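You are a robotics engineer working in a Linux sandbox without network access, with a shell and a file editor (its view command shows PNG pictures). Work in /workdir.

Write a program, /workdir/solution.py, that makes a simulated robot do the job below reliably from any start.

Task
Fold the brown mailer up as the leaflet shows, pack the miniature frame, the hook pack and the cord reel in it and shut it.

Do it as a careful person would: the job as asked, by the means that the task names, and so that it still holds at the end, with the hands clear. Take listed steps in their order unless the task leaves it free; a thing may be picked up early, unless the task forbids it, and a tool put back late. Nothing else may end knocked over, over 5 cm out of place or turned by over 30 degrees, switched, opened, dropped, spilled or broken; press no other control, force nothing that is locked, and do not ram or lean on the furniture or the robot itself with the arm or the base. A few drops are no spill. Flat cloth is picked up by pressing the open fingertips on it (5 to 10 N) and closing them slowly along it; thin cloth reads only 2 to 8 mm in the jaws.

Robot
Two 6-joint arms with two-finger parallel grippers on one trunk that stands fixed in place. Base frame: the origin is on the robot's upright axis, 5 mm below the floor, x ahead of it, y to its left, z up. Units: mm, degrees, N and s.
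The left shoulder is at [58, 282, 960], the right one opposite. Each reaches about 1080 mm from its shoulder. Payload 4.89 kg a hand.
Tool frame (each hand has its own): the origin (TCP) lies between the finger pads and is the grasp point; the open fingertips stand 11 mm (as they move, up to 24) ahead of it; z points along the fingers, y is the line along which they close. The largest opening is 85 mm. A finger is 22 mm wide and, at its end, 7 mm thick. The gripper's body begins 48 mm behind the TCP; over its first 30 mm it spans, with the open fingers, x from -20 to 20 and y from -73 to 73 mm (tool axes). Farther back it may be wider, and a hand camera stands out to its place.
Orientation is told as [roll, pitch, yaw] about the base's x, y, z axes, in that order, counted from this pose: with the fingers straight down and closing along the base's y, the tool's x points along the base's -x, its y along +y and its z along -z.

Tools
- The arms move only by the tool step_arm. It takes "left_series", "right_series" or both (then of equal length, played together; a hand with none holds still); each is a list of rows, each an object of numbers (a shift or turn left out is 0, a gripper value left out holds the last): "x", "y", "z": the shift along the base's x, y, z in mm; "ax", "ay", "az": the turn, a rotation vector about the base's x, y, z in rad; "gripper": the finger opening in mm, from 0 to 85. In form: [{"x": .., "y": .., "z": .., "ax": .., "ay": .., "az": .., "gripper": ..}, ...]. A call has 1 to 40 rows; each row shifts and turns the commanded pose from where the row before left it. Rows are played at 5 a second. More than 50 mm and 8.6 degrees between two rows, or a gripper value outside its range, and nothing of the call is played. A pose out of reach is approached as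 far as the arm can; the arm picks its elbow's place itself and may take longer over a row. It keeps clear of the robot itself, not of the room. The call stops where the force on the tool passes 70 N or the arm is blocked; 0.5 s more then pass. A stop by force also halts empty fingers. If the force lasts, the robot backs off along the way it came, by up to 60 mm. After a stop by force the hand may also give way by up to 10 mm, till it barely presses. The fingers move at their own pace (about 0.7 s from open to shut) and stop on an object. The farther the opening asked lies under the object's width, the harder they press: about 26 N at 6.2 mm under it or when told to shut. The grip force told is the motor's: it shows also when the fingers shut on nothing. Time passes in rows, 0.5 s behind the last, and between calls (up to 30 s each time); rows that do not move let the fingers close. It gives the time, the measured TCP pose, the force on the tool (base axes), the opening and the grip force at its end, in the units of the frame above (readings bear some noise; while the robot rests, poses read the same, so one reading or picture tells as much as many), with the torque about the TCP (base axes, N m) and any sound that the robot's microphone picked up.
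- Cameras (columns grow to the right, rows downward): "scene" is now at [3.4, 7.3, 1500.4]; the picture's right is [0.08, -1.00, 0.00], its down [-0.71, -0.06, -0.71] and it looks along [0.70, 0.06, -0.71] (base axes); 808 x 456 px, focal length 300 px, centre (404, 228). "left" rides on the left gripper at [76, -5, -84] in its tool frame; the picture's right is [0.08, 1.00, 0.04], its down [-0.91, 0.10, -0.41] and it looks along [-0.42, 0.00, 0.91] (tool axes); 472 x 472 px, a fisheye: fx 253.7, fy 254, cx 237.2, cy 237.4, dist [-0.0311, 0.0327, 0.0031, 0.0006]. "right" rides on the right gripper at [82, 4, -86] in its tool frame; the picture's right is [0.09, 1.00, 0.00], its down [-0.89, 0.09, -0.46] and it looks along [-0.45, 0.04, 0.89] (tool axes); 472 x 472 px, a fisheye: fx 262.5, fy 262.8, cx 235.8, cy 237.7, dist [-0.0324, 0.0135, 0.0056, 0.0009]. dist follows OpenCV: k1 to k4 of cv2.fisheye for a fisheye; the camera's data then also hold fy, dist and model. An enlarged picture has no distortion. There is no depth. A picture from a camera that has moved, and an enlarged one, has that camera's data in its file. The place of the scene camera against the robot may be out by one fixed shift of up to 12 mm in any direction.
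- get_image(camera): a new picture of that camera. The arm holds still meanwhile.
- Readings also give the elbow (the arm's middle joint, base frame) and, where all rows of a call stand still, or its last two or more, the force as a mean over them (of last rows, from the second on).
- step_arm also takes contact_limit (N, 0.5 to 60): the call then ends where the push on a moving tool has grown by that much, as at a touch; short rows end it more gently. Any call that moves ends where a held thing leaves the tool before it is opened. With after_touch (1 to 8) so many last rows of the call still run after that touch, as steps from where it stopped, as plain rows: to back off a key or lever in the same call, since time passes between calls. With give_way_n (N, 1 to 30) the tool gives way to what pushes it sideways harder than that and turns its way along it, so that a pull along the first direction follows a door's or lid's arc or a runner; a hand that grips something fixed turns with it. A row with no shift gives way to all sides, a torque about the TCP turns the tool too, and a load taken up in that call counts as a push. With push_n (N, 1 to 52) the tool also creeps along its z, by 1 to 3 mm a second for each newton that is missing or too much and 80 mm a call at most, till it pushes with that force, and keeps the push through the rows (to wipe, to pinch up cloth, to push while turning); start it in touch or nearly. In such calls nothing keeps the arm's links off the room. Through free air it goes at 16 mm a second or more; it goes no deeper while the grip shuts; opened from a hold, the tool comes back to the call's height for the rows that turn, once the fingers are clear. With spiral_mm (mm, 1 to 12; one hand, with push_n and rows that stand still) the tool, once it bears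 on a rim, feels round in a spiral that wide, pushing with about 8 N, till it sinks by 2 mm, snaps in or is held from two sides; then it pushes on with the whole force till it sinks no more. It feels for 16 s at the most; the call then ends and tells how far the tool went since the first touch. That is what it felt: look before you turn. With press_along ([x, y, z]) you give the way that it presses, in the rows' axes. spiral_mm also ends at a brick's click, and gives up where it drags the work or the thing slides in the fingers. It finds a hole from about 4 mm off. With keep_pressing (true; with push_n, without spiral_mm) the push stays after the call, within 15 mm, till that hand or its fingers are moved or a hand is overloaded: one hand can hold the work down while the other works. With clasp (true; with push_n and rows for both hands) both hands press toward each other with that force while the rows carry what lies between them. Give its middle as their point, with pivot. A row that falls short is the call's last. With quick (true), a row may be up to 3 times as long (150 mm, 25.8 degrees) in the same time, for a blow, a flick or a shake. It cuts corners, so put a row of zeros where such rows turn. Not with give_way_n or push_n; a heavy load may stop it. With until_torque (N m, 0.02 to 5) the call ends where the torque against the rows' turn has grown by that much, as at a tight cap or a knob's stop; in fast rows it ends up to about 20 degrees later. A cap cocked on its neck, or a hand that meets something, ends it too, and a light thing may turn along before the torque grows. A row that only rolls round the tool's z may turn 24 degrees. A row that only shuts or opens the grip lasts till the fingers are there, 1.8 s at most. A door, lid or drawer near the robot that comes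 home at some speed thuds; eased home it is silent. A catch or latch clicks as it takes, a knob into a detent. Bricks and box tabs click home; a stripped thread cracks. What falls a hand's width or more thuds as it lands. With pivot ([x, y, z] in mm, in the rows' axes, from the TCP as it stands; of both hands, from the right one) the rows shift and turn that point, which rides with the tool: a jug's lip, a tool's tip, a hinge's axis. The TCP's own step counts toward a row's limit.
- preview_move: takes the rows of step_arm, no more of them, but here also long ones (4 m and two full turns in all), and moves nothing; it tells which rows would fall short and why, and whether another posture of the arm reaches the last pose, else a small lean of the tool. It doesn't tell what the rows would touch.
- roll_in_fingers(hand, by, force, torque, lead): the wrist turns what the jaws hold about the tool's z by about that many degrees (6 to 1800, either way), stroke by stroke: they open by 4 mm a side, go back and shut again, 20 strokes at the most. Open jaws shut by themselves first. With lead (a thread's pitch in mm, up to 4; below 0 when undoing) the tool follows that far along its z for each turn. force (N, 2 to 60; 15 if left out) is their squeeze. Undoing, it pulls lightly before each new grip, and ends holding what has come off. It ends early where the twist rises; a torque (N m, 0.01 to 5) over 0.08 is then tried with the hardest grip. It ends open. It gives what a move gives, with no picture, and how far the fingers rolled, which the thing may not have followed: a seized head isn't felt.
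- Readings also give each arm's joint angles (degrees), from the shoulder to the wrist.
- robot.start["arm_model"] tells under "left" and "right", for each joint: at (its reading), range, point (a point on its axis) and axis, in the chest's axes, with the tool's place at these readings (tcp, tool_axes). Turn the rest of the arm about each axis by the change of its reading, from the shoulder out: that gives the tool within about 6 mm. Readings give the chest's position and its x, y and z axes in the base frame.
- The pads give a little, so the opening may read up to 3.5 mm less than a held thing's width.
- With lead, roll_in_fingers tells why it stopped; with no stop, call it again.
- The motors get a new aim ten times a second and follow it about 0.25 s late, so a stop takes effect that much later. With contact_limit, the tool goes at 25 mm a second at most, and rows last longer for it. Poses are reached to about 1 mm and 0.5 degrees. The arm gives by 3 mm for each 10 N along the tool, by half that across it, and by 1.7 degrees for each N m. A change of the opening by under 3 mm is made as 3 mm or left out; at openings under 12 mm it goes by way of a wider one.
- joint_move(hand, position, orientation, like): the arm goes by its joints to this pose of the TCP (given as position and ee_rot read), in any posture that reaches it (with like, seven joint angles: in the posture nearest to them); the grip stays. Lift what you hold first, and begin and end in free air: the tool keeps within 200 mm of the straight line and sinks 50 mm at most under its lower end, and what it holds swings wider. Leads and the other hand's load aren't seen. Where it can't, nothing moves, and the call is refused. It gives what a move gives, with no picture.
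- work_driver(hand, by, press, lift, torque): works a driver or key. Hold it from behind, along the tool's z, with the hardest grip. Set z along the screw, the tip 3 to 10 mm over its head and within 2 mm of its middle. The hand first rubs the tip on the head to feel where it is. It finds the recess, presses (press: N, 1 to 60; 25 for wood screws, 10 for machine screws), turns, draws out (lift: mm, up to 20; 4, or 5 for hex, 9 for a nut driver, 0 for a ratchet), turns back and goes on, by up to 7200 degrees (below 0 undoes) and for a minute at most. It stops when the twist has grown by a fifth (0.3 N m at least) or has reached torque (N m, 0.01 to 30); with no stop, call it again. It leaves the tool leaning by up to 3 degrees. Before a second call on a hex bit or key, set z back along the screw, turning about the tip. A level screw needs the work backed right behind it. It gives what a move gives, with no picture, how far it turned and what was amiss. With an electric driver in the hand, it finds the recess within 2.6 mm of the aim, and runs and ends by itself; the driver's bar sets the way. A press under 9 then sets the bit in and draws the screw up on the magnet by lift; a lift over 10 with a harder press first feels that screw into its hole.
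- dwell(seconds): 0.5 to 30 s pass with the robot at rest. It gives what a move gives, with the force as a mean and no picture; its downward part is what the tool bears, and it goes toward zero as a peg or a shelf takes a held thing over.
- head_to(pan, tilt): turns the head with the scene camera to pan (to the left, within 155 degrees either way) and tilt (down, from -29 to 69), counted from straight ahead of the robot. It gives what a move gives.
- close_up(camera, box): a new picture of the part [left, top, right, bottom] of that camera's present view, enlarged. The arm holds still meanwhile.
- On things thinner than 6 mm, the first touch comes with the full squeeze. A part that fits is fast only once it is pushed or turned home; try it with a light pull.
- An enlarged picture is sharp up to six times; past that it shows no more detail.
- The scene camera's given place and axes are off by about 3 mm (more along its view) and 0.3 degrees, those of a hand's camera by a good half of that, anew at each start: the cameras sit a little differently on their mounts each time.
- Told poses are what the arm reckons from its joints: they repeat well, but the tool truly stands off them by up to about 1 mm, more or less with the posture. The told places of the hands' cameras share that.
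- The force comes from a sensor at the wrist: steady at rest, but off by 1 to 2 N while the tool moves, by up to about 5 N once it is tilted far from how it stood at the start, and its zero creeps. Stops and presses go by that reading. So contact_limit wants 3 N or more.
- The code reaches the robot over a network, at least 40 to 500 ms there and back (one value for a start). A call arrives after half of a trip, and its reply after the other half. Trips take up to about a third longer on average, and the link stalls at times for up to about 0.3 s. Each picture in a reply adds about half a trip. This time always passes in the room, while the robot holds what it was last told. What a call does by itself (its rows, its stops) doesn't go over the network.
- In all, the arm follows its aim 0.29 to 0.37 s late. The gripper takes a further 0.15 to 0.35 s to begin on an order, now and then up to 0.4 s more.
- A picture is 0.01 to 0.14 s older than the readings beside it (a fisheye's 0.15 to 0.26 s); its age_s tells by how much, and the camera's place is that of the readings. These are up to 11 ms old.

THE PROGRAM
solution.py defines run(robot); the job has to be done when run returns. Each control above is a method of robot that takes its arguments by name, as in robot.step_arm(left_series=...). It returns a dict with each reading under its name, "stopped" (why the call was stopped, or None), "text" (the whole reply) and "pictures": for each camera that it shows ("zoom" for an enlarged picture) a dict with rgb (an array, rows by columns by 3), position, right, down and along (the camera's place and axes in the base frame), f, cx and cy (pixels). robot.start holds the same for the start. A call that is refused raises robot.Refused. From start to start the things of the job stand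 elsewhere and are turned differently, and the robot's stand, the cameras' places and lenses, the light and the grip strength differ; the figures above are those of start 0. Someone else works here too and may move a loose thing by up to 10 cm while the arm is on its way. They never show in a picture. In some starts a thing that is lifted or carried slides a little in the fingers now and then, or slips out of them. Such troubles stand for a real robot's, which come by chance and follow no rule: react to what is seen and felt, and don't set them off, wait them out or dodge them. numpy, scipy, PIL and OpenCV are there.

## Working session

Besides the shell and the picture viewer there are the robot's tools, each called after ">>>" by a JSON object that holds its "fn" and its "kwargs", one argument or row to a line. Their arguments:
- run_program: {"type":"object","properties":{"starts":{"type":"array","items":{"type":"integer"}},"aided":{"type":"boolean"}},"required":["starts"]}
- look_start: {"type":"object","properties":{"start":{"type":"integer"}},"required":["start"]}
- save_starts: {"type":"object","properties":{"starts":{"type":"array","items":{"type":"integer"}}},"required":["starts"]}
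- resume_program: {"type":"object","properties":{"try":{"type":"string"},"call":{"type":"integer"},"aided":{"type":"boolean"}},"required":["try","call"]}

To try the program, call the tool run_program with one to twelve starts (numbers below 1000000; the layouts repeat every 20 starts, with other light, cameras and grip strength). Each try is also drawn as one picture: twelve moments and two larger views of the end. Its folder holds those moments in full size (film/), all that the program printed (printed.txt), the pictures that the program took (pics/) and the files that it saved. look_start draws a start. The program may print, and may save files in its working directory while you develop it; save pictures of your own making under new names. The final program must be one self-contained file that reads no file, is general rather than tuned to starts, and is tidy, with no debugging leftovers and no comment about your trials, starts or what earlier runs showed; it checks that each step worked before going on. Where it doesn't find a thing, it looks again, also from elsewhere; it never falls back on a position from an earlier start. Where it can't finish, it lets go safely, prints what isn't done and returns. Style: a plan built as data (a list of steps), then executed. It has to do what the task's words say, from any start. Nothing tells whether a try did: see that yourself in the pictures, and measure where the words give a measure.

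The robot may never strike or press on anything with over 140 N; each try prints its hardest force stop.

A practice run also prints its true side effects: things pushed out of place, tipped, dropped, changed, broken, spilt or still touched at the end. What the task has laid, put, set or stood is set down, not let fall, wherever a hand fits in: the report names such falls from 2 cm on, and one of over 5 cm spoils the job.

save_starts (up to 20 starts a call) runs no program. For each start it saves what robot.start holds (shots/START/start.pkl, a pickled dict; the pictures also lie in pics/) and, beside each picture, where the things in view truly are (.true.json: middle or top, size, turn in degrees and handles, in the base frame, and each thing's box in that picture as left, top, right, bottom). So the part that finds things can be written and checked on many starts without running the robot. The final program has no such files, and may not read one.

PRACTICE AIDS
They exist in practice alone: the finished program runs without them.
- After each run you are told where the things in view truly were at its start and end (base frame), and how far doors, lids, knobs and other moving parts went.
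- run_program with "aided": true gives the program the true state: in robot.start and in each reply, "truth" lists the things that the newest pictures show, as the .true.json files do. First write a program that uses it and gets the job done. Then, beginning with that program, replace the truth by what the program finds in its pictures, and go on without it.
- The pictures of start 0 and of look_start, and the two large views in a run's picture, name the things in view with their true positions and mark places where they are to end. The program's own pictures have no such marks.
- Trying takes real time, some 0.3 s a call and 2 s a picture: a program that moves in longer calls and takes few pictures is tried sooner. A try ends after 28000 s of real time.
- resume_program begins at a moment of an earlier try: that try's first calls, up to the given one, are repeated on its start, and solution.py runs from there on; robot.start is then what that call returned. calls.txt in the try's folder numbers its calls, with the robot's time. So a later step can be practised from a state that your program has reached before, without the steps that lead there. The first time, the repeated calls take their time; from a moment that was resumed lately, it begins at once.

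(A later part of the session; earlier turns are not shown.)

```bash
cd /workdir && cat src/d_folds.py
```

```text
def chain(lengths, angles, offset=CARD / 2):
    """The end of hinged panels that lie toward -y of a crease along x, offset toward their outside."""
    point, slope = vec(0, 0, CARD / 2), 0.0
    for length, angle in zip(lengths, angles):
        slope += angle
        point += length * vec(0, -cos(slope), sin(slope))
    return point - offset * vec(0, sin(slope), cos(slope))


class Scoop:
    """Poses that bring a corner of the outer finger's pad to a flap, in the frame of its crease."""

    def __init__(self, crease, camera):
        self.crease, self.camera = crease, camera

    def __call__(self, point, roll, lean, yaw=0.0, grip=OPEN, corner=-11.0):
        turn = spin("x", lean) @ spin("y", roll) @ spin("z", yaw)
        return self.crease.pose(point - turn @ vec(corner, -grip / 2, 0), turn @ tool_axes(self.camera), grip)


def shifted(pose, shift):
    return pose._replace(tip=pose.tip + shift)


def raised(pose, height):
    return shifted(pose, vec(0, 0, height))


def backed(pose, distance):
    return shifted(pose, -distance * pose.axes[:, 2])


OTHER = {"left": "right", "right": "left"}

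# How a hand keeps the mailer still, and where it takes it first.
Hold = namedtuple("Hold", "way hand place")
# What the other hand does meanwhile, and the crease angles that this leaves; the first of them is checked.
Step = namedtuple("Step", "goal hold hand action arguments leaves")


class Folder:
    """The moves that hold and fold the mailer, laid out in its own frame."""

    def __init__(self, rig):
        self.rig, self.held = rig, None
        self.mailer = dict(x=0.0, y=0.0, z=0.0, yaw=0.0)

    def own(self, hand):
        """The mailer's frame, mirrored so that +x is the side of this hand."""
        return standing(self.mailer).side(1 if hand == "right" else -1)

    def go(self, hand, path, **options):
        stopped = self.rig.move({hand: path}, **options)
        if stopped and "contact_limit" not in options:
            raise Trouble(stopped)
        return stopped

    def rest_pose(self, hand):
        return self.own(hand).pose((170, -60, 170), tool_axes(290, 10, 0), self.rig.aim[hand].grip)

    def feel(self, hand, direction, force, distance):
        """Goes on in small steps till that force opposes the hand, friction from below aside; returns the force."""
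        unloaded = self.rig.force(hand)
        for _ in np.arange(0, distance, 1.2):
            self.go(hand, shifted(self.rig.aim[hand], 1.2 * direction), settle=3)
            load = self.rig.force(hand) - unloaded
            if -load @ direction - max(load[2], 0) * (direction[2] >= 0) > force:
                return -load @ direction
        raise Trouble("nothing was felt where the card should be")

    def expect_width(self, hand, least, most):
        if not least <= self.rig.width(hand) <= most:
            raise Trouble(f"the {hand} jaws read {self.rig.width(hand):.0f} mm, not {least:.0f} to {most:.0f}")

    def press(self, hand, force, path=None, settle=7, **options):
        self.go(hand, path or self.rig.aim[hand], settle=settle, push_n=force, press_along=[0, 0, -1], **options)

    def perform(self, step):
        getattr(self, step.action)(step.hand, *step.arguments)
        self.go(step.hand, self.rest_pose(step.hand))
        self.mailer.update(step.leaves)

    def change_hold(self, hold):
        """Lets go of another hold and takes this one; tells whether it is new."""
        if hold == self.held:
            return False
        if self.held:
            self.release(self.held)
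        self.held = hold
        if hold:
            getattr(self, hold.way)(hold.hand, hold.place)
        return True

    def release(self, hold):
        self.held = None
        self.press(hold.hand, 2)
        if hold.way.startswith("pinch"):
            clear = raised(self.rig.aim[hold.hand], 2.5)
            self.go(hold.hand, [clear, clear._replace(grip=40)], settle=3)
        self.lift_off(hold.hand)
        self.go(hold.hand, self.rest_pose(hold.hand))

    def lift_off(self, hand):
        self.go(hand, raised(self.rig.aim[hand], 100), step=25)
        self.rig.aim[hand] = self.rig.pose(hand, self.rig.aim[hand].grip)

    def drag(self, hand, pose, place, force):
        """Sets the fingertips on the card, slides it to the place and keeps it pressed there."""
        shift = vec(place["x"] - self.mailer["x"], place["y"] - self.mailer["y"], 0)
        self.go(hand, [raised(pose, 90), pose])
        if np.linalg.norm(shift) > 5:
            self.press(hand, 12, settle=5)
            start, slack = self.rig.aim[hand], 4 * shift / np.linalg.norm(shift)
            self.press(hand, 12, [shifted(start, shift + slack), shifted(start, shift)], settle=2, step=6)
            self.mailer.update(x=place["x"], y=place["y"])
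        self.press(hand, force, keep_pressing=True)

    def press_floor_front(self, hand, place):
        self.drag(hand, self.own(hand).pose((0, -25, 9), tool_axes(0, 32, 270)), place, 40)

    def press_floor_side(self, hand, place):
        self.drag(hand, self.own(hand).pose((30, 8, 9), tool_axes(270, 20, 0)), place, 35)

    def handle(self, hand, tilt=0.0):
        pivot = self.own(hand).moved((HALF_X, 0, 0))
        pivot = Frame(pivot.origin, pivot.axes @ spin("y", tilt))
        return pivot.pose((32 - HALF_X, -HALF_Y, 8), tool_axes(0, 18, 0))

    def pinch_front(self, hand, place):
        pose = self.handle(hand)
        self.go(hand, [raised(pose, 100)._replace(grip=54), pose._replace(grip=54)])
        self.go(hand, pose, settle=4)
        self.expect_width(hand, 1.5, 6)
        self.mailer.update(place, front=90)
        self.go(hand, self.handle(hand), step=10, turn=4)
        self.press(hand, 30, keep_pressing=True)

    def lid_slope(self):
        """How far the lid leans toward the front from upright."""
        return self.mailer["back"] + self.mailer.get("lid", -20) - 90

    def lid_crease(self, hand):
        """The lid's crease, with the upright lid at 90 degrees and +x toward this hand's side."""
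        return self.own(hand).moved((0, HALF_Y, WALL), 180).side(-1)

    def on_tuck(self, hand, lid, tuck, depth, across=0.0, lean=0.0, grip=0.0):
        point = chain((LID, TUCK - depth), (90 + lid, tuck), 0) + (across, 0, 0)
        return self.lid_crease(hand).pose(point, spin("x", -lid - tuck) @ tool_axes(0, lean, 0), grip)

    def astride_tuck(self, hand, depth, across):
        """Comes down over the tuck's edge and shuts the fingers that deep on the card."""
        lid = self.lid_slope()
        self.go(hand, [raised(self.rest_pose(hand), 80), self.on_tuck(hand, lid, -lid, -35, across, 15, OPEN),
                       self.on_tuck(hand, lid, 10, 30, across, 15, OPEN)])
        self.go(hand, [self.on_tuck(hand, lid, 0, reach, across, 15, 14) for reach in (30, 30, 30, 30, depth)], step=12)
        self.go(hand, self.on_tuck(hand, lid, 0, depth, across, 15), settle=3)
        self.expect_width(hand, 1.5, 6)

    def pinch_lid(self, hand, place):
        self.astride_tuck(hand, 62, -20)
        self.press(hand, 8, keep_pressing=True)

    def press_side(self, hand, place):
        pose = self.own(hand).pose(vec(86, 0, WALL + CARD + 4) + 20 * vec(cos(38), 0, -sin(38)), tool_axes(270, 38, 0), 40)
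        self.go(hand, [backed(pose, 60), pose])
        self.press(hand, 25, keep_pressing=True)

    def lift_tuck(self, hand, crease):
        """Presses a pad against the tuck's edge and rolls it up; returns the scoop for the edge as felt."""
        length = WALL + LID + TUCK
        above = Scoop(crease, 0)(vec(0, -length - 6, 4), 0, 3, -5)
        self.go(hand, [raised(above, 90), above], settle=3)
        bearing = self.feel(hand, vec(0, 0, -1), 1.5, 10)
        self.go(hand, shifted(self.rig.aim[hand], crease.axes @ vec(0, 2, bearing / 2.5)), settle=3)
        push = self.feel(hand, crease.axes[:, 1], 2.5, 14)
        scoop = Scoop(Frame(crease.point((0, -6 - (push - 3.5) / 2, 4)) + self.rig.aim[hand].tip - above.tip, crease.axes), 0)
        stages = [(3.4, 0, 6, 3, -5), (6.7, 0, 16, 6, -4), (10, 0.8, 25, 10, -2), (16, 1.2, 25, 15, 0), (25, 2, 25, 20, 0)]
        self.go(hand, [scoop(chain([length + give], [np.degrees(np.arcsin(lift / length))]), *turn)
                       for lift, give, *turn in stages], turn=4)
        return scoop

    def raise_back(self, hand):
        rig = self.rig
        crease = self.own(hand).side(-1).moved((0, HALF_Y, 0), 180)
        scoop = self.lift_tuck(hand, crease)
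        self.go(hand, [scoop(chain((WALL, LID, TUCK + 2), (min(10, 0.7 * lid), lid, 4)), 25, min(40, 20 + lid / 2))
                       for lid in (10, 20, 30, 40, 50)], step=15)
        self.go(hand, [scoop(chain((WALL, LID, TUCK - depth), (10, 50, 2)), roll, 40, grip=grip)
                       for roll, depth, grip in ((12, 10, OPEN), (0, 20, OPEN), (0, 20, 60), (0, 20, 35), (0, 20, 15), (0, 20, 0))],
                step=8, settle=4)
        self.expect_width(hand, 1.5, 6)
        outward = rig.aim[hand].tip - crease.point((0, 0, CARD / 2))
        self.feel(hand, outward / np.linalg.norm(outward), 5, 18)
        _, y, z = crease.local(rig.aim[hand].tip)
        slope = np.degrees(np.arctan2(z - CARD / 2, -y))

        def carried(angle):
            return crease.pose(chain([np.hypot(y, z - CARD / 2) + 2], [angle], 0) + (11, 0, 0),
                               spin("x", 90 - min(angle, 98)) @ tool_axes(0))
        self.go(hand, [carried(angle) for angle in np.linspace(slope, 112, 8)], step=15, settle=18)
        self.go(hand, [carried(angle) for angle in (98, 85)], step=20)
        free = carried(85)._replace(grip=50)
        self.go(hand, [free, free, free, backed(free, 70)], step=20)
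        self.go(hand, self.beside_lid(hand))

    def beside_lid(self, hand):
        return self.own(hand).pose((170, 40, 250), tool_axes(340))

    def set_back(self, hand):
        """Pushes the lid on from behind, then bends the back wall far over, so that it springs back to upright."""
        crease = self.own(hand).side(-1).moved((0, HALF_Y, 0), 180)

        def behind(angle, radius, lean=30):
            return crease.pose(chain([radius], [angle], CARD / 2 + 8 * min(1, abs(150 - angle) / 50)), spin("x", lean) @ tool_axes(0))
        start = min(self.mailer["back"] + 0.75 * self.mailer.get("lid", 0) - 16, 55)
        self.go(hand, [self.beside_lid(hand), raised(behind(start, 225, 10), 60), behind(start, 225, 15), behind(start, 190, 22)])
        self.go(hand, [behind(angle, 190) for angle in (60, 72, 85, 100)] + [behind(100, 42)], step=15)
        self.go(hand, [behind(angle, 42) for angle in np.linspace(112, 170, 6)], step=5, settle=25)
        self.go(hand, [behind(120, 42), behind(90, 42, 35), behind(75, 42, 35), behind(70, 120, 25), behind(70, 260, 10)], step=25)
        self.go(hand, self.beside_lid(hand))

    def raise_front(self, hand):
        scoop = Scoop(self.own(hand).moved((26, -HALF_Y, 0)), 180)

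        def on_edge(angle, radius):
            return backed(scoop(chain([radius], [angle]), 0, 27, grip=60, corner=0), -14)

        def on_face(angle, offset=CARD / 2):
            return scoop(chain([38], [angle], offset), 0, 30, grip=60, corner=0)
        self.go(hand, [raised(on_edge(0, WALL + 15), 100), on_edge(0, WALL + 15)])
        self.go(hand, [on_edge(angle, WALL - 2) for angle in (0, 15, 30, 45, 60)], step=6)
        self.go(hand, [on_face(angle) for angle in np.linspace(75, 142, 5)], step=6, settle=20)
        self.go(hand, [on_face(110), on_face(85), on_face(70, 8), backed(on_face(70, 8), 70)], step=20)

    def fold_ear(self, hand, end):
        side = self.own(hand)
        hinge = Frame(side.point((EAR_X, HALF_Y * end, 0)), side.axes @ np.diag([1.0, -end, 1.0]))
        axes = tool_axes(270, 40, 12) if end < 0 else tool_axes(90, 42, 30)

        def beside(angle, radius, height):
            normal = vec(sin(angle), -cos(angle), 0)
            offset = 11 * abs(normal @ axes[:, 0]) + 9 * abs(normal @ axes[:, 1]) + CARD / 2
            return hinge.pose(vec(radius * cos(angle), radius * sin(angle), height) + offset * normal, axes)
        self.go(hand, [hinge.pose((80, 50, 85), axes), hinge.pose((80, -55, 70), axes), hinge.pose((38, -55, 30), axes)])
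        stages = [(-25, 48, 28), (0, 48, 28), (20, 47, 24), (40, 45, 19), (60, 43, 14), (80, 42, 11), (100, 42, 11), (120, 42, 11), (140, 42, 11), (165, 42, 11)]
        self.go(hand, [beside(*stage) for stage in stages], step=8, settle=25)
        self.go(hand, [beside(145, 40, 11), beside(125, 37, 11), beside(100, 35, 11), raised(beside(95, 35, 11), 70)], step=15)

    def square_back(self, hand):
        side = self.own(hand)
        axes = tool_axes(270, 40, 0)
        self.go(hand, [side.pose(tip, axes) for tip in ((160, 0, 105), (160, 120, 105), (112, 120, 105))])
        self.go(hand, [side.pose(tip, axes) for tip in ((112, 70, 105), (112, 95, 105), (160, 95, 105))], step=10)

    def raise_side(self, hand):
        holder = OTHER[hand]
        scoop = Scoop(self.own(hand).moved((HALF_X, 11, 0), 90).side(-1), 0)
        length = WALL + WALL_TOP + INNER
        outside, under = (scoop(vec(0, -reach, 12), 0, 45) for reach in (length + 20, length - 14))
        self.go(hand, [raised(outside, 90), outside])
        self.press(holder, 2)
        self.go(holder, raised(self.handle(holder, 7), 2), turn=2)
        self.go(hand, under)
        self.go(holder, raised(self.handle(holder), -1), turn=2)
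        self.press(holder, 30, keep_pressing=True)
        self.go(hand, [scoop(chain([length - 12], [angle], CARD / 2 + 10 * max(0, 1 - angle / 35)), 0, 45)
                       for angle in (15, 25, 35, 45, 55)], step=15)
        self.go(hand, [scoop(chain([radius], [angle]), 0, 42)
                       for angle, radius in ((72, 90), (85, 70), (90, 44), (93, 44))], step=12, settle=20)
        self.go(hand, [scoop(chain([radius], [angle]), 0, 42) for angle, radius in ((85, 70), (70, 100), (60, 125), (60, 140))], step=20)

    def roll_side(self, hand):
        crease = self.own(hand).moved((HALF_X, 0, 0), 90).side(-1)

        def inner_pad(outer, top, inner, radius, lean, grip, offset=CARD / 2):
            point = chain((WALL, WALL_TOP, radius), (outer, top, inner), offset)
            return crease.pose(point - spin("x", lean) @ vec(0, grip / 2, 0), spin("x", lean) @ tool_axes(0), grip)
        start = inner_pad(42, 5, 0, 40, 40, 0, 12)
        self.go(hand, [raised(start, 70), start])
        stages = [(70, 8, 5, 40, 40, 0, 9), (85, 20, 10, 38, 30, 0, 9), (88, 40, 15, 36, 20, 50, 7), (88, 65, 20, 34, 15, 58, 3),
                  (90, 80, 30, 34, 10, 52), (90, 85, 40, 34, 8, 42), (90, 90, 55, 34, 4, 32), (90, 90, 70, 34, 0, 22),
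                  (90, 90, 82, 34, 0, 15), (90, 90, 90, 34, 0, 9), (90, 90, 98, 34, 0, 0)]
        self.go(hand, [inner_pad(*stage) for stage in stages for _ in range(3)], step=8)
        self.seat_tabs(hand)

    def seat_tabs(self, hand):
        side = self.own(hand)

        def pinch(height, lean=0, grip=0):
            return side.pose((EAR_X, 0, height), tool_axes(270, lean, 180), grip)
        self.go(hand, pinch(30), step=3, settle=3)
        self.go(hand, [pinch(23), pinch(23, 13)], step=3, turn=3, settle=2)
        self.go(hand, [pinch(23, 13, 34)] * 3 + [pinch(23, 0, 34)])
        self.go(hand, [pinch(68, 0, 34), pinch(68)], settle=2)
        self.go(hand, pinch(60))
        self.press(hand, 25, settle=15)
        self.lift_off(hand)

    def fold_wing(self, hand):
        crease = self.lid_crease(hand)
        lid = Frame(crease.point((WING_X, 0, CARD / 2)), crease.axes @ spin("x", -self.lid_slope()))
        axes = spin("x", -10) @ tool_axes(90, 45, 25)

        def beside(angle, gap=0.0):
            normal = vec(sin(angle), -cos(angle), 0)
            offset = 11 * abs(normal @ axes[:, 0]) + 9 * abs(normal @ axes[:, 1]) + CARD / 2 + gap
            return lid.pose(vec(36 * cos(angle), 36 * sin(angle), 66) + offset * normal, axes)
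        self.go(hand, [lid.pose((90, 40, 80), axes), lid.pose((85, -28, 70), axes), beside(0, 14)])
        self.go(hand, [beside(angle) for angle in np.linspace(0, 167, 9)], step=8, settle=25)
        self.go(hand, [beside(140), beside(110), beside(80), beside(70, 40)], step=15)

    def fold_tuck(self, hand):
        self.astride_tuck(hand, 41, 15)

        def bent(share):
            return self.on_tuck(hand, self.lid_slope() * (1 - share) - 60 * share, 112 * share, 41, 15, 15)
        self.go(hand, [bent(share) for share in np.linspace(0.1, 1, 10)], step=10, settle=22)
        self.go(hand, [bent(share) for share in (0.85, 0.7, 0.55)], step=15)
        free = self.rig.aim[hand]._replace(grip=50)
        self.go(hand, [free, free, free, backed(free, 70), raised(backed(free, 70), 30)], step=20)

    def shut_lid(self, hand):
        crease = self.lid_crease(hand)

        def on_lid(lid, lean, grip=0.0, offset=CARD / 2):
            turn = spin("x", lean)
            return crease.pose(chain([LID - 25], [90 + lid], offset) + turn @ vec(0, grip / 2, 0), turn @ tool_axes(0), grip)

        def astride(lid, tuck):
            _, y, z = chain((LID, 20), (90 + lid, tuck)) - chain([LID - 25], [90 + lid], 4)
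            return on_lid(lid, np.degrees(np.arctan2(z, y)), np.hypot(y, z), 4)
        start = shifted(on_lid(-55, 15, 0, 14), -45 * crease.axes[:, 1])
        self.go(hand, [self.beside_lid(hand), raised(start, 140), start])
        self.go(hand, [on_lid(-25, 40, 0, 10), on_lid(0, 40, 0, 9)], step=12)
        self.go(hand, [on_lid(lid, 38, 0, CARD / 2 + 8 * abs(sin(52 - lid))) for lid in (15, 30, 45, 58)], step=8)
        self.go(hand, [on_lid(58, 38, grip, 3) for grip in (14, 14, 28, 28, 42, 42)])
        for lid, tuck in ((58, 60), (58, 85), (58, 102), (58, 118), (66, 118), (75, 116)):
            self.go(hand, astride(lid, tuck), step=6, turn=4, settle=2)
        for lid, lean, grip in ((76, 10, 40), (80, 0, 50), (85, 0, 50), (90, 0, 50), (92, 0, 50)):
            self.go(hand, on_lid(lid, -lean, grip), step=5, settle=2)
        self.go(hand, raised(self.rig.aim[hand], 70))
```

```bash
cd /workdir && cat src/e_reach.py src/f_plan.py
```

```text
def off_line(points, start, end):
    along = end - start
    share = np.clip(((points - start) * along).sum(-1) / (along * along).sum(-1), 0, 1)
    return np.linalg.norm(points - start - share[:, None] * along, axis=-1)


class Arm:
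    """An arm in its elbow-up posture, to judge poses before they are tried."""
    UPPER, FORE, OFFSET, HAND = 425.0, 392.0, 134.0, 242.0

    def __init__(self, start, hand):
        self.base = vec(*start["chest position"]) + start["arm_model"][hand]["point"][0]
        self.side = np.sign(self.base[1])

    def heading(self, wrists):
        x, y, _ = (wrists - self.base).T
        return np.degrees(np.arctan2(y, x) + self.side * np.arcsin(self.OFFSET / np.maximum(np.hypot(x, y), self.OFFSET)))

    def bearing(self, pose):
        """The camera's bearing, counted so that it does not jump within the wrist's range."""
        heading = self.heading(tcp_of(pose) - self.HAND * pose.axes[:, 2])
        return heading + (np.degrees(np.arctan2(pose.axes[1, 0], pose.axes[0, 0])) - heading) % 360

    def turning(self, start, goal):
        """Poses up to the goal that turn the wrist the way round in which it meets no end stop."""
        first, last = self.bearing(start), self.bearing(goal)
        return [Pose(start.tip + share * (goal.tip - start.tip), tool_axes(first + share * (last - first)), goal.grip)
                for share in (0.25, 0.5, 0.75) if abs(last - first) > 120] + [goal]

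    def room(self, tcp, axes):
        """The least margins to the arm's limits in mm, and balls (place, radius) that hold the arm and, last, the hand."""
        x, y, z = axes.transpose(2, 0, 1)
        up, wrist = vec(0, 0, 1), tcp - self.HAND * z
        heading = self.heading(wrist)
        ahead = np.c_[cos(heading), sin(heading), 0 * heading]
        inward = self.side * np.cross(ahead, up)
        link = self.side * np.cross(inward, z)
        bend = np.linalg.norm(link, axis=1).clip(1e-6, 1)
        link /= bend[:, None]
        knuckle = wrist - 100 * link
        end = knuckle - 127 * inward
        out, high = ((end - self.base) * ahead).sum(1), end[:, 2] - self.base[2]
        span = np.hypot(out, high)
        rise = np.arctan2(high, out) + np.arccos(np.clip((self.UPPER ** 2 + span ** 2 - self.FORE ** 2) / (2 * self.UPPER * span), -1, 1))
        shoulder = self.base + 138 * inward
        elbow = shoulder + self.UPPER * (np.cos(rise)[:, None] * ahead + np.sin(rise)[:, None] * up)
        balls = [(shoulder + share * (elbow - shoulder), 62) for share in (0.4, 0.6, 0.8, 1)]
        balls += [(end + share * (elbow - 131 * inward - end), 48) for share in (0.8, 0.6, 0.4, 0.2, 0)]
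        balls += [((end + knuckle) / 2, 45), (knuckle, 48), (wrist, 48), (tcp - 170 * z, 45)]
        balls += [(tcp - 100 * z, 45), (tcp - 100 * z + 84 * x, 28), (tcp - 85 * z - 38 * x, 20)]
        balls += [(tcp - 45 * z + side * y, 20) for side in (-50, 50)]
        balls = np.stack([np.c_[place, np.full(len(tcp), radius)] for place, radius in balls], 1)
        bench = np.hypot(np.maximum(balls[..., 0] - 170, 0), np.maximum(balls[..., 2] - 797, 0)) - balls[..., 3]
        margins = (self.UPPER + self.FORE - 7 - span, span - 125, bench - 15,
                   3 * (172 - np.degrees(np.arccos(np.clip(-(x * link).sum(1), -1, 1)))), 3 * (np.degrees(np.arcsin(bend)) - 15),
                   off_line(knuckle - 10 * link, shoulder, elbow) - 130,
                   off_line(knuckle - 10 * link, shoulder + 20 * inward, shoulder - 100 * inward) - 140,
                   off_line(end, self.base + 20 * up, self.base - 150 * up) - 145)
        return [margin.min() for margin in margins], balls


def between(start, goal):
    """Poses along a straight move, close enough together to judge it by."""
    turn = Rotation.from_matrix(goal.axes @ start.axes.T).as_rotvec()
    count = 1 + int(max(np.linalg.norm(goal.tip - start.tip) / 50, np.linalg.norm(turn) / 0.25))
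    return [Pose(start.tip + share * (goal.tip - start.tip), cv2.Rodrigues(share * turn)[0] @ start.axes, goal.grip)
            for share in np.arange(1, count + 1) / count]


def track(poses):
    return np.array([tcp_of(pose) for pose in poses]), np.array([pose.axes for pose in poses])


def risk(margins):
    """Grows quickly as any of the margins, in mm, shrinks to nothing."""
    return np.exp(-np.maximum(margins, -300) / 15).sum()


class Rehearsal(Folder):
    """Goes through moves in the mailer's own frame without the robot, noting where both hands get to."""

    def __init__(self, steps):
        super().__init__(None)
        self.rig, self.moments = self, []
        self.aim = {hand: Pose(None, None, OPEN) for hand in HANDS}
        self.aim = {hand: self.rest_pose(hand) for hand in HANDS}
        for step in steps:
            self.change_hold(step.hold)
            self.perform(step)
        self.tracks = {hand: track([moment[hand] for moment in self.moments]) for hand in HANDS}

    def move(self, paths, **options):
        for hand, path in paths.items():
            for goal in [path] if isinstance(path, Pose) else path:
                self.moments += [{**self.aim, hand: pose} for pose in between(self.aim[hand], goal)]
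                self.aim[hand] = goal

    def pose(self, hand, grip):
        return self.aim[hand]

    def feel(self, hand, direction, force, distance):
        return force

    def expect_width(self, hand, least, most):
        pass


def filled(faces, rings):
    """Points all over the faces."""
    return np.vstack([face.mean(0) + share * (face - face.mean(0)) for face in faces for share in np.linspace(0, 1, rings)])


class Desk:
    """The table top, the big things that stand on it and the two arms."""
    CELL, BORDER, CELLS = 10.0, vec(400, 400, 0), (150, 115, 75)
    HAND_BALLS = 5

    def __init__(self, start, corner, obstacles):
        self.arms = {hand: Arm(start, hand) for hand in HANDS}
        self.corner = corner
        free = np.ones(self.CELLS, bool)
        free[self.cells(filled(obstacles, 30))] = False
        self.gaps = self.CELL * distance_transform_edt(free)

    def cells(self, points):
        cells = ((self.corner.local(points) + self.BORDER) / self.CELL).round().astype(int)
        return tuple(np.moveaxis(cells.clip(0, np.subtract(self.CELLS, 1)), -1, 0))

    def inside(self, points):
        """How far the points all lie within the table's edges."""
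        return self.corner.local(points)[..., :2].min()

    def margins(self, tracks, mailer=None):
        """The margins that both hands' tracks leave to the arms' limits, each other, the room and a tree of points."""
        margins, arms = [], []
        for hand in HANDS:
            limits, balls = self.arms[hand].room(*tracks[hand])
            margins += limits + [(self.gaps[self.cells(balls[..., :3])] - balls[..., 3]).min() - 10]
            if mailer:
                margins.append((mailer.query(balls[..., :3], distance_upper_bound=200)[0] - balls[..., 3])[:, :-2].min() + 15)
            arms.append(balls[:, :-self.HAND_BALLS])
        left, right = arms[0][:, :, None], arms[1][:, None]
        return margins + [(np.linalg.norm((left - right)[..., :3], axis=-1) - (left + right)[..., 3]).min()]


def back_steps(hand, place):
    hold = Hold("press_floor_front", OTHER[hand], place)
    return [Step("lift the back wall", hold, hand, "raise_back", (), {"back": 55, "lid": 7}),
            Step("set the back wall upright", hold, hand, "set_back", (),
                 {"back": 88, "lid": -20, "left back ear": -37, "right back ear": -37})]


def front_steps(hand, place):
    return [Step("fold the front wall up", Hold("press_floor_side", OTHER[hand], place), hand, "raise_front", (), {"front": 76})]


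def ear_steps(hand, place):
    hold = Hold("pinch_front", OTHER[hand], place)
    return [Step(f"fold the {hand} {end} ear in", hold, hand, "fold_ear", (sign,), {f"{hand} {end} ear": 94})
            for end, sign in (("front", -1), ("back", 1))]


def side_steps(hand, place):
    hold = Hold("pinch_front", OTHER[hand], place)
    return [Step(f"fold the {hand} outer wall up", hold, hand, "raise_side", (), {f"{hand} outer": 48}),
            Step(f"lock the {hand} inner wall", hold, hand, "roll_side", (), {f"{hand} {wall}": 90 for wall in ("outer", "top", "inner")})]


def tray_steps(hand, place):
    square = Step("square the back wall", Hold("pinch_front", OTHER[hand], place), hand, "square_back", (), {"back": 90})
    return ear_steps(OTHER[hand], place) + ear_steps(hand, place) + [square] + side_steps(hand, place) + side_steps(OTHER[hand], place)


def packing_steps():
    return [Step(f"pack the {name}", None, None, "pack", (name,), {}) for name in ITEMS]


def lid_steps(hand):
    hold = Hold("press_side", OTHER[hand], None)
    return [Step(f"fold the {side} wing in", Hold("pinch_lid", OTHER[side], None), side, "fold_wing", (), {f"{side} wing": 95})
            for side in (hand, OTHER[hand])] + [
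        Step("fold the tuck in", hold, hand, "fold_tuck", (), {"tuck": 62, "lid": -31}),
        Step("shut the lid", hold, hand, "shut_lid", (), {"lid": 90, "tuck": 90})]


def best_place(desk, items, steps_for, source, places):
    """The working hand and the place for the mailer that leave these steps the most room, for the least sliding."""
    def detour(frame):
        place, start = place_of(frame), place_of(source)
        margins = [100.0]
        for share in (0.35, 0.7, 1.0):
            passing = standing({"z": 0, **{key: start[key] + share * (place[key] - start[key]) for key in place}})
            margins += [(abs(passing.local((item["x"], item["y"], 0))[:2] - (0, 10)) - (205, 70)).max() - item["length"] / 2
                        for item in items.values()]
        return risk(margins) / 4 + np.linalg.norm(frame.origin - source.origin) / 1500 + abs(place["yaw"] - start["yaw"]) / 1000

    options = []
    for hand in HANDS:
        tracks = Rehearsal(steps_for(hand, dict(x=0, y=0, yaw=0))).tracks
        for frame in places:
            placed = {side: (frame.point(tcp), frame.axes @ axes) for side, (tcp, axes) in tracks.items()}
            options.append((risk(desk.margins(placed)) + detour(frame), hand, place_of(frame)))
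    if not options:
        raise Trouble("the table has no room to fold the mailer")
    return min(options, key=lambda option: option[0])[1:]


def make_plan(desk, mailer, items):
    """The list of steps. The front wall is lifted from below, so it has to jut over the table's edge for that."""
    start = standing(mailer)
    inward = desk.corner.axes[:, 1] @ start.axes
    jutting = []
    for across in range(-100, 61, 20):
        lip = max(desk.corner.local(start.point((across + side, -HALF_Y - WALL, 0)))[1] for side in (-37, 37))
        jutting += [start.moved((across, -(lip + jut) / inward[1], 0)) for jut in (25, 38)]
    jutting = [frame for frame in jutting if desk.inside(frame.point([(-70, 15, 0), (70, 15, 0)])) > 20]
    front = best_place(desk, items, front_steps, start, jutting)
    at_edge = standing({**mailer, **front[1]})
    drawn = [frame for frame in (start.moved((0, -draw, 0)) for draw in range(0, 160, 10)) if desk.inside(frame.origin) > 45]
    back = best_place(desk, {}, back_steps, at_edge, drawn)
    turned = [Frame(at_edge.origin + desk.corner.axes @ vec(along, deep, 0), desk.corner.axes @ spin("z", turn))
              for along in range(-140, 81, 30) for deep in range(30, 141, 25) for turn in range(-50, 41, 10)]
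    turned = [frame for frame in turned if desk.inside(np.vstack(slab(frame, PANELS[0].outline, [0]))) > 20]
    tray = best_place(desk, items, lambda hand, place: tray_steps("left", place) + lid_steps(hand), at_edge, turned)
    return back_steps(*back) + front_steps(*front) + tray_steps("left", tray[1]) + packing_steps() + lid_steps(tray[0])
```

```bash
cd /workdir && cat src/g_job.py dev/xlib.py dev/b.sh dev/l.sh dev/lib.py
```

```text
TRIES = 3
CARRY_HEIGHT = 105.0
POSE_STEPS = dict(x=4, y=4, yaw=2)

# How an item is taken: the hand, the camera's bearing from the item's length, and the lean toward the camera.
Grasp = namedtuple("Grasp", "hand turn lean")


class Job(Folder):
    """Looks, packs, and carries the steps out with their checks."""

    def __init__(self, rig):
        super().__init__(rig)
        self.tints, self.items, self.slots, self.desk = {}, {}, {}, None

    def view(self, camera):
        picture = self.rig.call("get_image", camera=camera)["pictures"][camera]
        if camera not in self.tints:
            self.tints[camera] = table_tint(np.asarray(picture["rgb"]))
        return View(picture, self.tints[camera])

    def close_view(self, overview):
        """The scene camera's enlarged picture of the table round the mailer."""
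        corners = overview.pixels(standing(self.mailer).point([(400 * cos(angle), 130 + 330 * sin(angle), 0) for angle in range(0, 360, 30)]))
        box = np.clip([corners.min(0), corners.max(0)], 0, overview.rgb.shape[1::-1]).astype(int).ravel().tolist()
        return View(self.rig.call("close_up", camera="scene", box=box)["pictures"]["zoom"], self.tints["scene"])

    def park_pose(self, hand):
        arm = Arm(self.rig.robot.start, hand)
        return Pose(arm.base + (320, -40 * arm.side, 110), tool_axes(180), self.rig.aim[hand].grip)

    def gather(self, *working):
        """Brings the working hands to the mailer and the others out of the way."""
        stopped = self.rig.move({hand: self.rest_pose(hand) if hand in working else self.park_pose(hand) for hand in HANDS})
        if stopped:
            raise Trouble(stopped)

    def overviews(self):
        """The scene camera's view as it is, then with the head turned other ways."""
        yield self.view("scene")
        for pan, tilt in ((0, 55), (-30, 50), (30, 50), (0, 45)):
            self.rig.call("head_to", pan=pan, tilt=tilt)
            yield self.view("scene")

    def survey(self):
        """Finds the blank, the items, the table's edges and what stands on it, and feels for the table's height."""
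        self.gather()
        for overview in self.overviews():
            self.mailer, match = find_blank(overview, 740)
            if match > 0.8:
                break
        else:
            raise Trouble("the flat mailer is nowhere to be seen")
        close = self.close_view(overview)
        self.gather(*HANDS)
        views = [self.view(hand) for hand in HANDS]
        self.mailer, _ = fit_mailer(views, self.mailer, dict(x=8, y=8, z=8, yaw=2), 4)
        above = self.own("left").pose((10, 0, CARD + 9), tool_axes(290))
        self.go("left", [raised(above, 80), above])
        self.press("left", 5, settle=10)
        self.mailer["z"] = self.rig.aim["left"].tip[2] - CARD
        self.lift_off("left")
        self.gather(*HANDS)
        self.mailer, _ = fit_mailer(views, self.mailer, POSE_STEPS, 4)
        self.desk = Desk(self.rig.robot.start, overview, find_corner(views, self.mailer))
        spotted = {name: self.spot(close, name, standing(self.mailer).point((0, 130, 0)), 420) for name in ITEMS}
        self.items = {name: item for name, item in spotted.items() if item}

    def locate(self, creases=()):
        """Fits the mailer's place and these creases to both hands' pictures; searches round if it has been moved."""
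        views = [self.view(hand) for hand in HANDS]
        steps = {**POSE_STEPS, **{crease: 8 for crease in creases}}
        self.mailer, match = fit_mailer(views, self.mailer, steps, 4)
        return views

    def spot(self, view, name, centre, radius):
        """The item's state if it shows within that radius, else None."""
        marks = np.arange(-radius - 60, radius + 61, 2.5)
        item, likeness = spot_item(view, name, grid_on(Frame((*centre[:2], self.mailer["z"]), np.eye(3)), marks, marks))
        return item if likeness > 0.12 else None

    def seek(self, name):
        """Looks for an item with the scene camera, then from above with each hand."""
        centre = standing(self.mailer).point((0, 130, 0))
        self.gather()
        item = self.spot(self.close_view(self.view("scene")), name, centre, 450)
        for hand in () if item else HANDS:
            self.gather(hand)
            self.go(hand, self.own(hand).pose((150, 110, 270), tool_axes(290)))
            item = self.spot(self.view(hand), name, centre, 450)
            self.gather(hand)
            if item:
                break
        if not item:
            raise Trouble(f"the {name} is nowhere to be seen")
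        return item

    def in_box(self, item):
        return (abs(standing(self.mailer).local(standing(item).origin)[:2]) < (70, 45)).all()

    def slot(self, name, item):
        """Where an item is set down: the frame in the middle, the others to its right, the farther off one behind."""
        if name == "miniature frame":
            return vec(-6, 4)
        if not self.slots:
            far = max(("hook pack", "cord reel"), key=lambda other: self.items.get(other, item)["x"])
            self.slots = {other: other == far for other in ITEMS}
        length = item["width" if ITEMS[name].round else "length"]
        return vec(44 - item["width"] / 2, 50 - length / 2 if self.slots[name] else length / 2 - 45)

    def route(self, name, item, grasp):
        """The poses that carry an item, from the grip on the table to the one in the box."""
        box, lean = standing(self.mailer), grasp.lean
        height, bearing, camera = 4 + 11 * abs(sin(lean)), item["yaw"] + grasp.turn, 270 if lean > 0 else 90
        grip = Pose(standing(item).point((0, 0, height)), tool_axes(bearing, lean, bearing), item["width"] - 9)
        across, deep, _ = box.local(grip.tip)
        aside = np.copysign(max(abs(across), 185), across)
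        corners = [(across, deep), (aside, min(deep, 170)), (np.copysign(185, across), min(deep, 40))]
        way = [grip._replace(tip=box.point((*corner, CARRY_HEIGHT))) for corner in corners]
        down = box.pose((*self.slot(name, item), CARD + height), tool_axes(camera, lean, camera), grip.grip)
        over = shifted(raised(down, 85), -20 * box.axes[:, 1])
        return [grip] + way + self.desk.arms[grasp.hand].turning(way[-1], over) + [raised(down, 50), down]

    def choose_grasp(self, name, item):
        """The grasp whose route leaves the most room."""
        points = np.vstack([face.mean(0) + share * (face - face.mean(0)) for face in mailer_shape(self.mailer) for share in (0.4, 1)])
        others = [np.vstack(item_shape(other, state)) for other, state in self.items.items() if other != name]

        def danger(grasp):
            route = self.route(name, item, grasp)
            route = [backed(route[0], 90)] + route
            tracks = {grasp.hand: track([pose for leg in zip(route, route[1:]) for pose in between(*leg)]),
                      OTHER[grasp.hand]: track([self.park_pose(OTHER[grasp.hand])])}
            fingers = [route[1].tip + side * (item["width"] / 2 + 14) * route[1].axes[:, 1] for side in (-1, 1)]
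            wall = self.slot(name, item)[1] + HALF_Y - (11 + 47 * abs(sin(grasp.lean))) / cos(grasp.lean)
            near = cKDTree(np.vstack([points] + others)).query(fingers)[0].min() - 12
            return risk(self.desk.margins(tracks, points) + [8 * wall, 3 * near]) + abs(grasp.lean) / 200
        return min((Grasp(hand, turn, lean) for hand in HANDS for turn in range(0, 360, 20 if ITEMS[name].round else 180)
                    for lean in (8, 15, 22, 30, -8, -15, -22, -30, -38)), key=danger)

    def approach(self, name):
        """Brings a hand over the item and looks at it from there, anew if it has been moved; returns the grasp."""
        for _ in range(4):
            known = self.items[name]
            grasp = self.choose_grasp(name, known)
            self.gather(grasp.hand)
            self.locate()
            route = [pose._replace(grip=OPEN) for pose in self.route(name, known, grasp)]
            way = self.desk.arms[grasp.hand].turning(self.rest_pose(grasp.hand), route[3]) + [route[2]]
            self.go(grasp.hand, way + [backed(route[0], 90)])
            view = self.view(grasp.hand)
            item = self.spot(view, name, route[0].tip, 130)
            if item:
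                item["yaw"] = known["yaw"] + (item["yaw"] - known["yaw"] + 90) % 180 - 90
                sizes = dict(width=2) if ITEMS[name].round else dict(yaw=4, length=2, width=2)
                self.items[name] = item = fit_item(view, name, item, dict(x=2, y=2, **sizes))
                if np.hypot(item["x"] - known["x"], item["y"] - known["y"]) < 30 and abs(item["yaw"] - known["yaw"]) < 20:
                    return grasp
            self.go(grasp.hand, way[::-1] + [self.rest_pose(grasp.hand)])
            if not item:
                break
        raise Trouble(f"the {name} is not where it was seen")

    def pack(self, name):
        if name not in self.items:
            self.items[name] = self.seek(name)
        if self.in_box(self.items[name]):
            return
        try:
            grasp = self.approach(name)
            route = self.route(name, self.items[name], grasp)
        finally:
            item = self.items.pop(name)
        hand, wide = grasp.hand, route[0]._replace(grip=min(item["width"] + 22, OPEN))
        self.go(hand, backed(wide, 32))
        if self.go(hand, wide, contact_limit=8):
            raise Trouble(f"the fingers met something on their way round the {name}")
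        self.go(hand, route[0], settle=3)
        self.expect_width(hand, item["width"] - 7, item["width"] + 5)
        item["width"] = self.rig.width(hand) + 1
        route = [pose._replace(grip=route[0].grip) for pose in self.route(name, item, grasp)]
        self.go(hand, route[1:-1], step=25)
        self.expect_width(hand, item["width"] - 4, item["width"] + 4)
        self.go(hand, raised(route[-1], 24), step=10, contact_limit=6)
        self.go(hand, raised(route[-1], -1), step=2, contact_limit=4)
        free = self.rig.aim[hand]._replace(grip=item["width"] + 6)
        self.go(hand, free, settle=3)
        self.go(hand, raised(free, 26), step=10)
        if name == "miniature frame":
            self.push_aside(hand, route[-1], item["width"])
        self.go(hand, [raised(self.rig.aim[hand], 40), backed(route[-1]._replace(grip=self.rig.aim[hand].grip), 120)])
        self.go(hand, self.rig.aim[hand]._replace(grip=OPEN), settle=3)
        packed = self.spot(self.view(hand), name, standing(self.mailer).origin, 60)
        self.go(hand, self.rest_pose(hand))
        if not (packed and self.in_box(packed)):
            raise Trouble(f"the {name} is not seen in the box")

    def push_aside(self, hand, down, width):
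        """Slides what was set down in the middle toward the left wall, where open jaws would not fit."""
        box = standing(self.mailer)
        beside = shifted(down._replace(grip=0), (width / 2 + 14) * box.axes[:, 0])
        pushed = shifted(beside, (width - 58 - box.local(beside.tip)[0]) * box.axes[:, 0])
        self.go(hand, raised(beside, 28), settle=3)
        self.go(hand, [beside, pushed, shifted(pushed, 6 * box.axes[:, 0])], step=6)

    def confirm(self, step):
        """Checks in new pictures that the step has left its crease bent as it should be."""
        crease, angle = next(iter(step.leaves.items()))
        self.locate({crease, "lid"})

    def withdraw(self):
        """Takes both hands off the work."""
        hold = self.held
        for hand in HANDS:
            if not hold or hand != hold.hand:
                self.rig.aim[hand] = pose = self.rig.pose(hand)
                self.rig.move({hand: pose._replace(grip=min(pose.grip + 15, OPEN))}, settle=3)
                self.rig.move({hand: [backed(self.rig.aim[hand], 50), raised(backed(self.rig.aim[hand], 50), 80)]}, step=20)
                self.rig.move({hand: self.rest_pose(hand)})
        if hold:
            self.release(hold)

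    def carry_out(self, step):
        """Tries a step till it has worked; tells whether it has."""
        for _ in range(TRIES):
            try:
                if self.change_hold(step.hold) and step.hold:
                    self.locate({"lid"})
                if step.hand:
                    self.perform(step)
                    self.confirm(step)
                else:
                    getattr(self, step.action)(*step.arguments)
                return True
            except (Trouble, self.rig.robot.Refused) as trouble:
                print(f"Trying to {step.goal}: {trouble}")
                self.withdraw()
        return False

import pickle,inspect,time
LOG=open('log.txt','w')
def log(*a):
    print(*a,file=LOG); LOG.flush()
SHORT={'front wall':'F','back wall':'B','lid':'lid','tuck flap':'tuck','left front ear':'eLF','right front ear':'eRF','left back ear':'eLB','right back ear':'eRB','left outer wall':'oL','right outer wall':'oR','left wall top':'tL','right wall top':'tR','left inner wall':'iL','right inner wall':'iR','left lid wing':'wL','right lid wing':'wR'}
MINE={k:k.replace(' wall','').replace(' flap','').replace('lid wing','wing') for k in SHORT}
class X(Rig):
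    def __init__(s,robot):
        Rig.__init__(s,robot); s.shown={}
        for h in HANDS:
            if s.state[h+'_finger_force']>5 or s.aim[h].grip<1.5: s.aim[h]=s.pose(h,0.)
        s.truth={t['name']:t for t in robot.start.get('truth') or []}; s.F=Frame((0,0,0),np.eye(3))
        if s.truth: s.true_frame()
    def true_frame(s):
        m=s.truth['brown mailer']; o=np.array(m['centre'],float); o[2]=getattr(s,'z',None) or m['foot_top_z'][0]; s.z=o[2]; s.F=Frame(o,spin('z',m['yaw'])); return s.F
    def true_state(s):
        F=s.true_frame(); return dict(place_of(F),z=s.z,**{v:s.truth['brown mailer '+k]['now'] for k,v in MINE.items() if 'brown mailer '+k in s.truth})
    def call(s,control,**a):
        r=Rig.call(s,control,**a)
        t={t['name']:t for t in r.get('truth') or []}; s.truth.update(t)
        ang=''
        for k,v in SHORT.items():
            q=t.get('brown mailer '+k)
            if q and abs(q['now']-s.shown.get(v,0))>1.9: s.shown[v]=q['now']; ang+=f" {v}={q['now']:.0f}"
        f=lambda v:' '.join(f'{a:.0f}' for a in v); ms=''
        for k in('brown mailer',*ITEMS,'mailer leaflet'):
            m=t.get(k)
            if m and 'yaw' in m:
                now=np.r_[m['centre'],m['yaw']*1.1,m.get('tilt',0)*.8]
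                if k in s.shown and abs(now-s.shown[k]).max()>1.5: s.shown[k]=now; ms+=f" {k.split()[-1]}({f(s.F.local(m['centre']))} y{m['yaw']-place_of(s.F)['yaw']:.0f} t{m.get('tilt')})"
                s.shown.setdefault(k,now)
        extra=[l[:150] for l in r['text'].split('\n') if not l.startswith(('left_','right_','time_s','chest','head pan','left joints','right joints','taken')) and 'times; it' not in l and 'so far' not in l]
        hs=''.join(f" {h[0].upper()}({f(s.F.local(s.pose(h).tip))}|{f(s.force(h)@s.F.axes)}|{s.width(h):.0f})" for h in HANDS if h+'_series' in a)
        tag=next(fr.function for fr in inspect.stack(0)[1:] if fr.function not in('move','go','press'))
        if control=='step_arm' or ang or ms: log(f"[{s.robot._n-1}] {tag}{hs}{ang}{ms} {extra or ''}".replace('-0 ','0 ').replace('-0|','0|'))
        return r
class XJob(Job):
    def view(s,camera):
        v=Job.view(s,camera); s.keep(v,camera); return v
    def close_view(s,o):
        v=Job.close_view(s,o); s.keep(v,'zoom'); return v
    def keep(s,v,camera):
        p=dict(v.picture); p['rgb']=cv2.imencode('.png',v.rgb)[1]
        pickle.dump(dict(picture=p,tint=s.tints.get(camera,s.tints.get('scene')),truth=s.rig.truth,mailer=dict(s.mailer),goal=getattr(s,'goal',''),why=[fr.function for fr in inspect.stack(0)[2:6]],poses={h:tuple(s.rig.pose(h)) for h in HANDS}),open(f'v{s.rig.robot._n-1:03d}_{camera}.pkl','wb'))
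    def report(s,tag,creases=()):
        if not s.rig.truth: s.rig.F=standing(s.mailer); log('  #',tag,{k:round(s.mailer[k],1) for k in('x','y','yaw',*creases)}); return
        t=s.rig.true_state(); e=standing(t).local(standing(s.mailer).origin)
        log('  #',tag,'err',e.round(1),round(s.mailer['yaw']-t['yaw'],1),' '.join(f"{c} {s.mailer.get(c,0):.0f}/{t.get(c,999):.0f}" for c in creases))
        if USE_TRUTH and (abs(e[:2]).max()>USE_TRUTH or any(abs(s.mailer.get(c,0)-t.get(c,s.mailer.get(c,0)))>6 for c in creases)):
            log('  # corrected'); s.mailer.update({k:t[k] for k in(*creases,*(('x','y','yaw') if abs(e[:2]).max()>USE_TRUTH else ())) if k in t})
    def locate(s,creases=()):
        v=Job.locate(s,creases); s.report('locate',creases); return v
    def survey(s):
        Job.survey(s); s.report('survey')
    def spot(s,view,name,centre,radius):
        it=Job.spot(s,view,name,centre,radius); t=s.rig.truth.get(name)
        log('  # spot',name,it and t and (standing(it).origin-t['centre'])[:2].round(),it and (round(it['x']),round(it['y']))); return it
    def choose_grasp(s,name,item):
        g=Job.choose_grasp(s,name,item); log('  #',g); return g
    def approach(s,name):
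        g=Job.approach(s,name); it=s.items[name]; t=s.rig.truth.get(name)
        if t: log('  # fit',name,standing(it).local(t['centre'])[:2].round(1),round((it['yaw']-t['yaw']+90)%180-90),it['length'],it['width'],t['size'])
        return g
    def carry_out(s,step):
        s.goal=step.goal; n=s.rig.robot._n-1; log('==',step.goal,step.hand,'call',n,'t',round(s.rig.state['time_s']))
        pickle.dump(dict(mailer=s.mailer,items=s.items,slots=s.slots,tints=s.tints,held=s.held and tuple(s.held),aim={h:tuple(p) for h,p in s.rig.aim.items()},z=getattr(s.rig,'z',None),gaps=s.desk.gaps,corner=(s.desk.corner.origin,s.desk.corner.axes),
            plan=[(*q[:1],q.hold and tuple(q.hold),*q[2:]) for q in s.plan[s.plan.index(step):]],start={k:s.rig.robot.start[k] for k in('arm_model','chest position')},truth=s.rig.truth),open(f'job{n:03d}.pkl','wb'))
        return Job.carry_out(s,step)
def run(robot):
    t0=time.time()
    if RESUME:
        d=pickle.loads(__import__('zlib').decompress(RESUME)); robot.start.update(robot.dwell(seconds=0.5)); robot.start.update(d['start'])
        x=X(robot); x.z=d['z']; x.truth={**d['truth'],**x.truth} if x.truth else {}; j=XJob(x); j.mailer,j.items,j.slots,j.tints=d['mailer'],d['items'],d['slots'],d['tints']; j.held=d['held'] and Hold(*d['held']); x.aim={h:Pose(*p) for h,p in d['aim'].items()}
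        x.F=standing(j.mailer); x.z=x.z or j.mailer['z']; x.truth and x.true_frame()
        j.desk=Desk.__new__(Desk); j.desk.gaps=d['gaps']; j.desk.corner=Frame(*d['corner']); j.desk.arms={h:Arm(robot.start,h) for h in HANDS}
        j.plan=[Step(q[0],q[1] and Hold(*q[1]),*q[2:]) for q in d['plan']]
    else:
        j=XJob(X(robot)); j.survey(); t1=time.time(); j.plan=make_plan(j.desk,j.mailer,j.items)
        log('plan',round(time.time()-t1),[(q.hand,j.desk.corner.local(standing({**q.hold.place,'z':0}).origin)[:2].round().tolist(),round(q.hold.place['yaw'])) for q in j.plan[1:4]],j.plan[-1].hand)
    for step in j.plan:
        if STOP and STOP in step.goal: break
        if not j.carry_out(step): print('FAILED',step.goal); break
    log('real',round(time.time()-t0))
    if j.rig.truth:
        t=j.rig.true_state(); log('END',{SHORT[k]:round(t[v]) for k,v in MINE.items() if v in t},[(standing(t).local(j.rig.truth[k]['centre']).round().tolist(),j.rig.truth[k].get('tilt')) for k in ITEMS])
#!/bin/bash
# b.sh [truth-threshold] [stop-goal] [resume job.pkl] [tries]
cd /workdir; cat src/[a-g]_*.py dev/xlib.py > solution.py
python3 - "$@" >> solution.py <<'P'
import sys,zlib,pickle,numpy as np
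a=sys.argv[1:]+['']*4
print('USE_TRUTH=',a[0] or 0); print('STOP=',repr(a[1])); print('TRIES=',a[3] or 1)
if a[2]: d=pickle.load(open(a[2],'rb')); d['gaps']=d['gaps'].astype(np.int16); print('RESUME=',repr(zlib.compress(pickle.dumps(d))))
else: print('RESUME=None')
P
#!/bin/bash
# l.sh N [tail]: summary of the last N runs
cd /workdir; for d in $(ls -d runs/* | tail -${1:-1}); do echo "##### $d"; grep -E "^plan|^==|#|stopped|reach|^END|^real" $d/log.txt | grep -v "as much as was" | sed -E 's/  # (locate )?//; s/ +/ /g; s/\[ /[/' | awk '{printf "%s%s", (/^(==|END|real|plan|\[)/?"\n":" | "), $0}' | cut -c1-260; echo; cat $d/printed.txt | cut -c1-300; done
import sys,glob,pickle,json,time,os
for f in sorted(glob.glob('/workdir/src/[a-g]_*.py')): exec(compile(open(f).read(),f,'exec'))
def truth(n): return {t['name']:t for f in glob.glob(f'/workdir/shots/{n}/pics/*.true.json') for t in json.load(open(f))['things']}
def load(f):
    d=pickle.load(open(f,'rb')); d['picture']['rgb']=cv2.imdecode(d['picture']['rgb'],1); d['view']=View(d['picture'],d['tint']); return d
```

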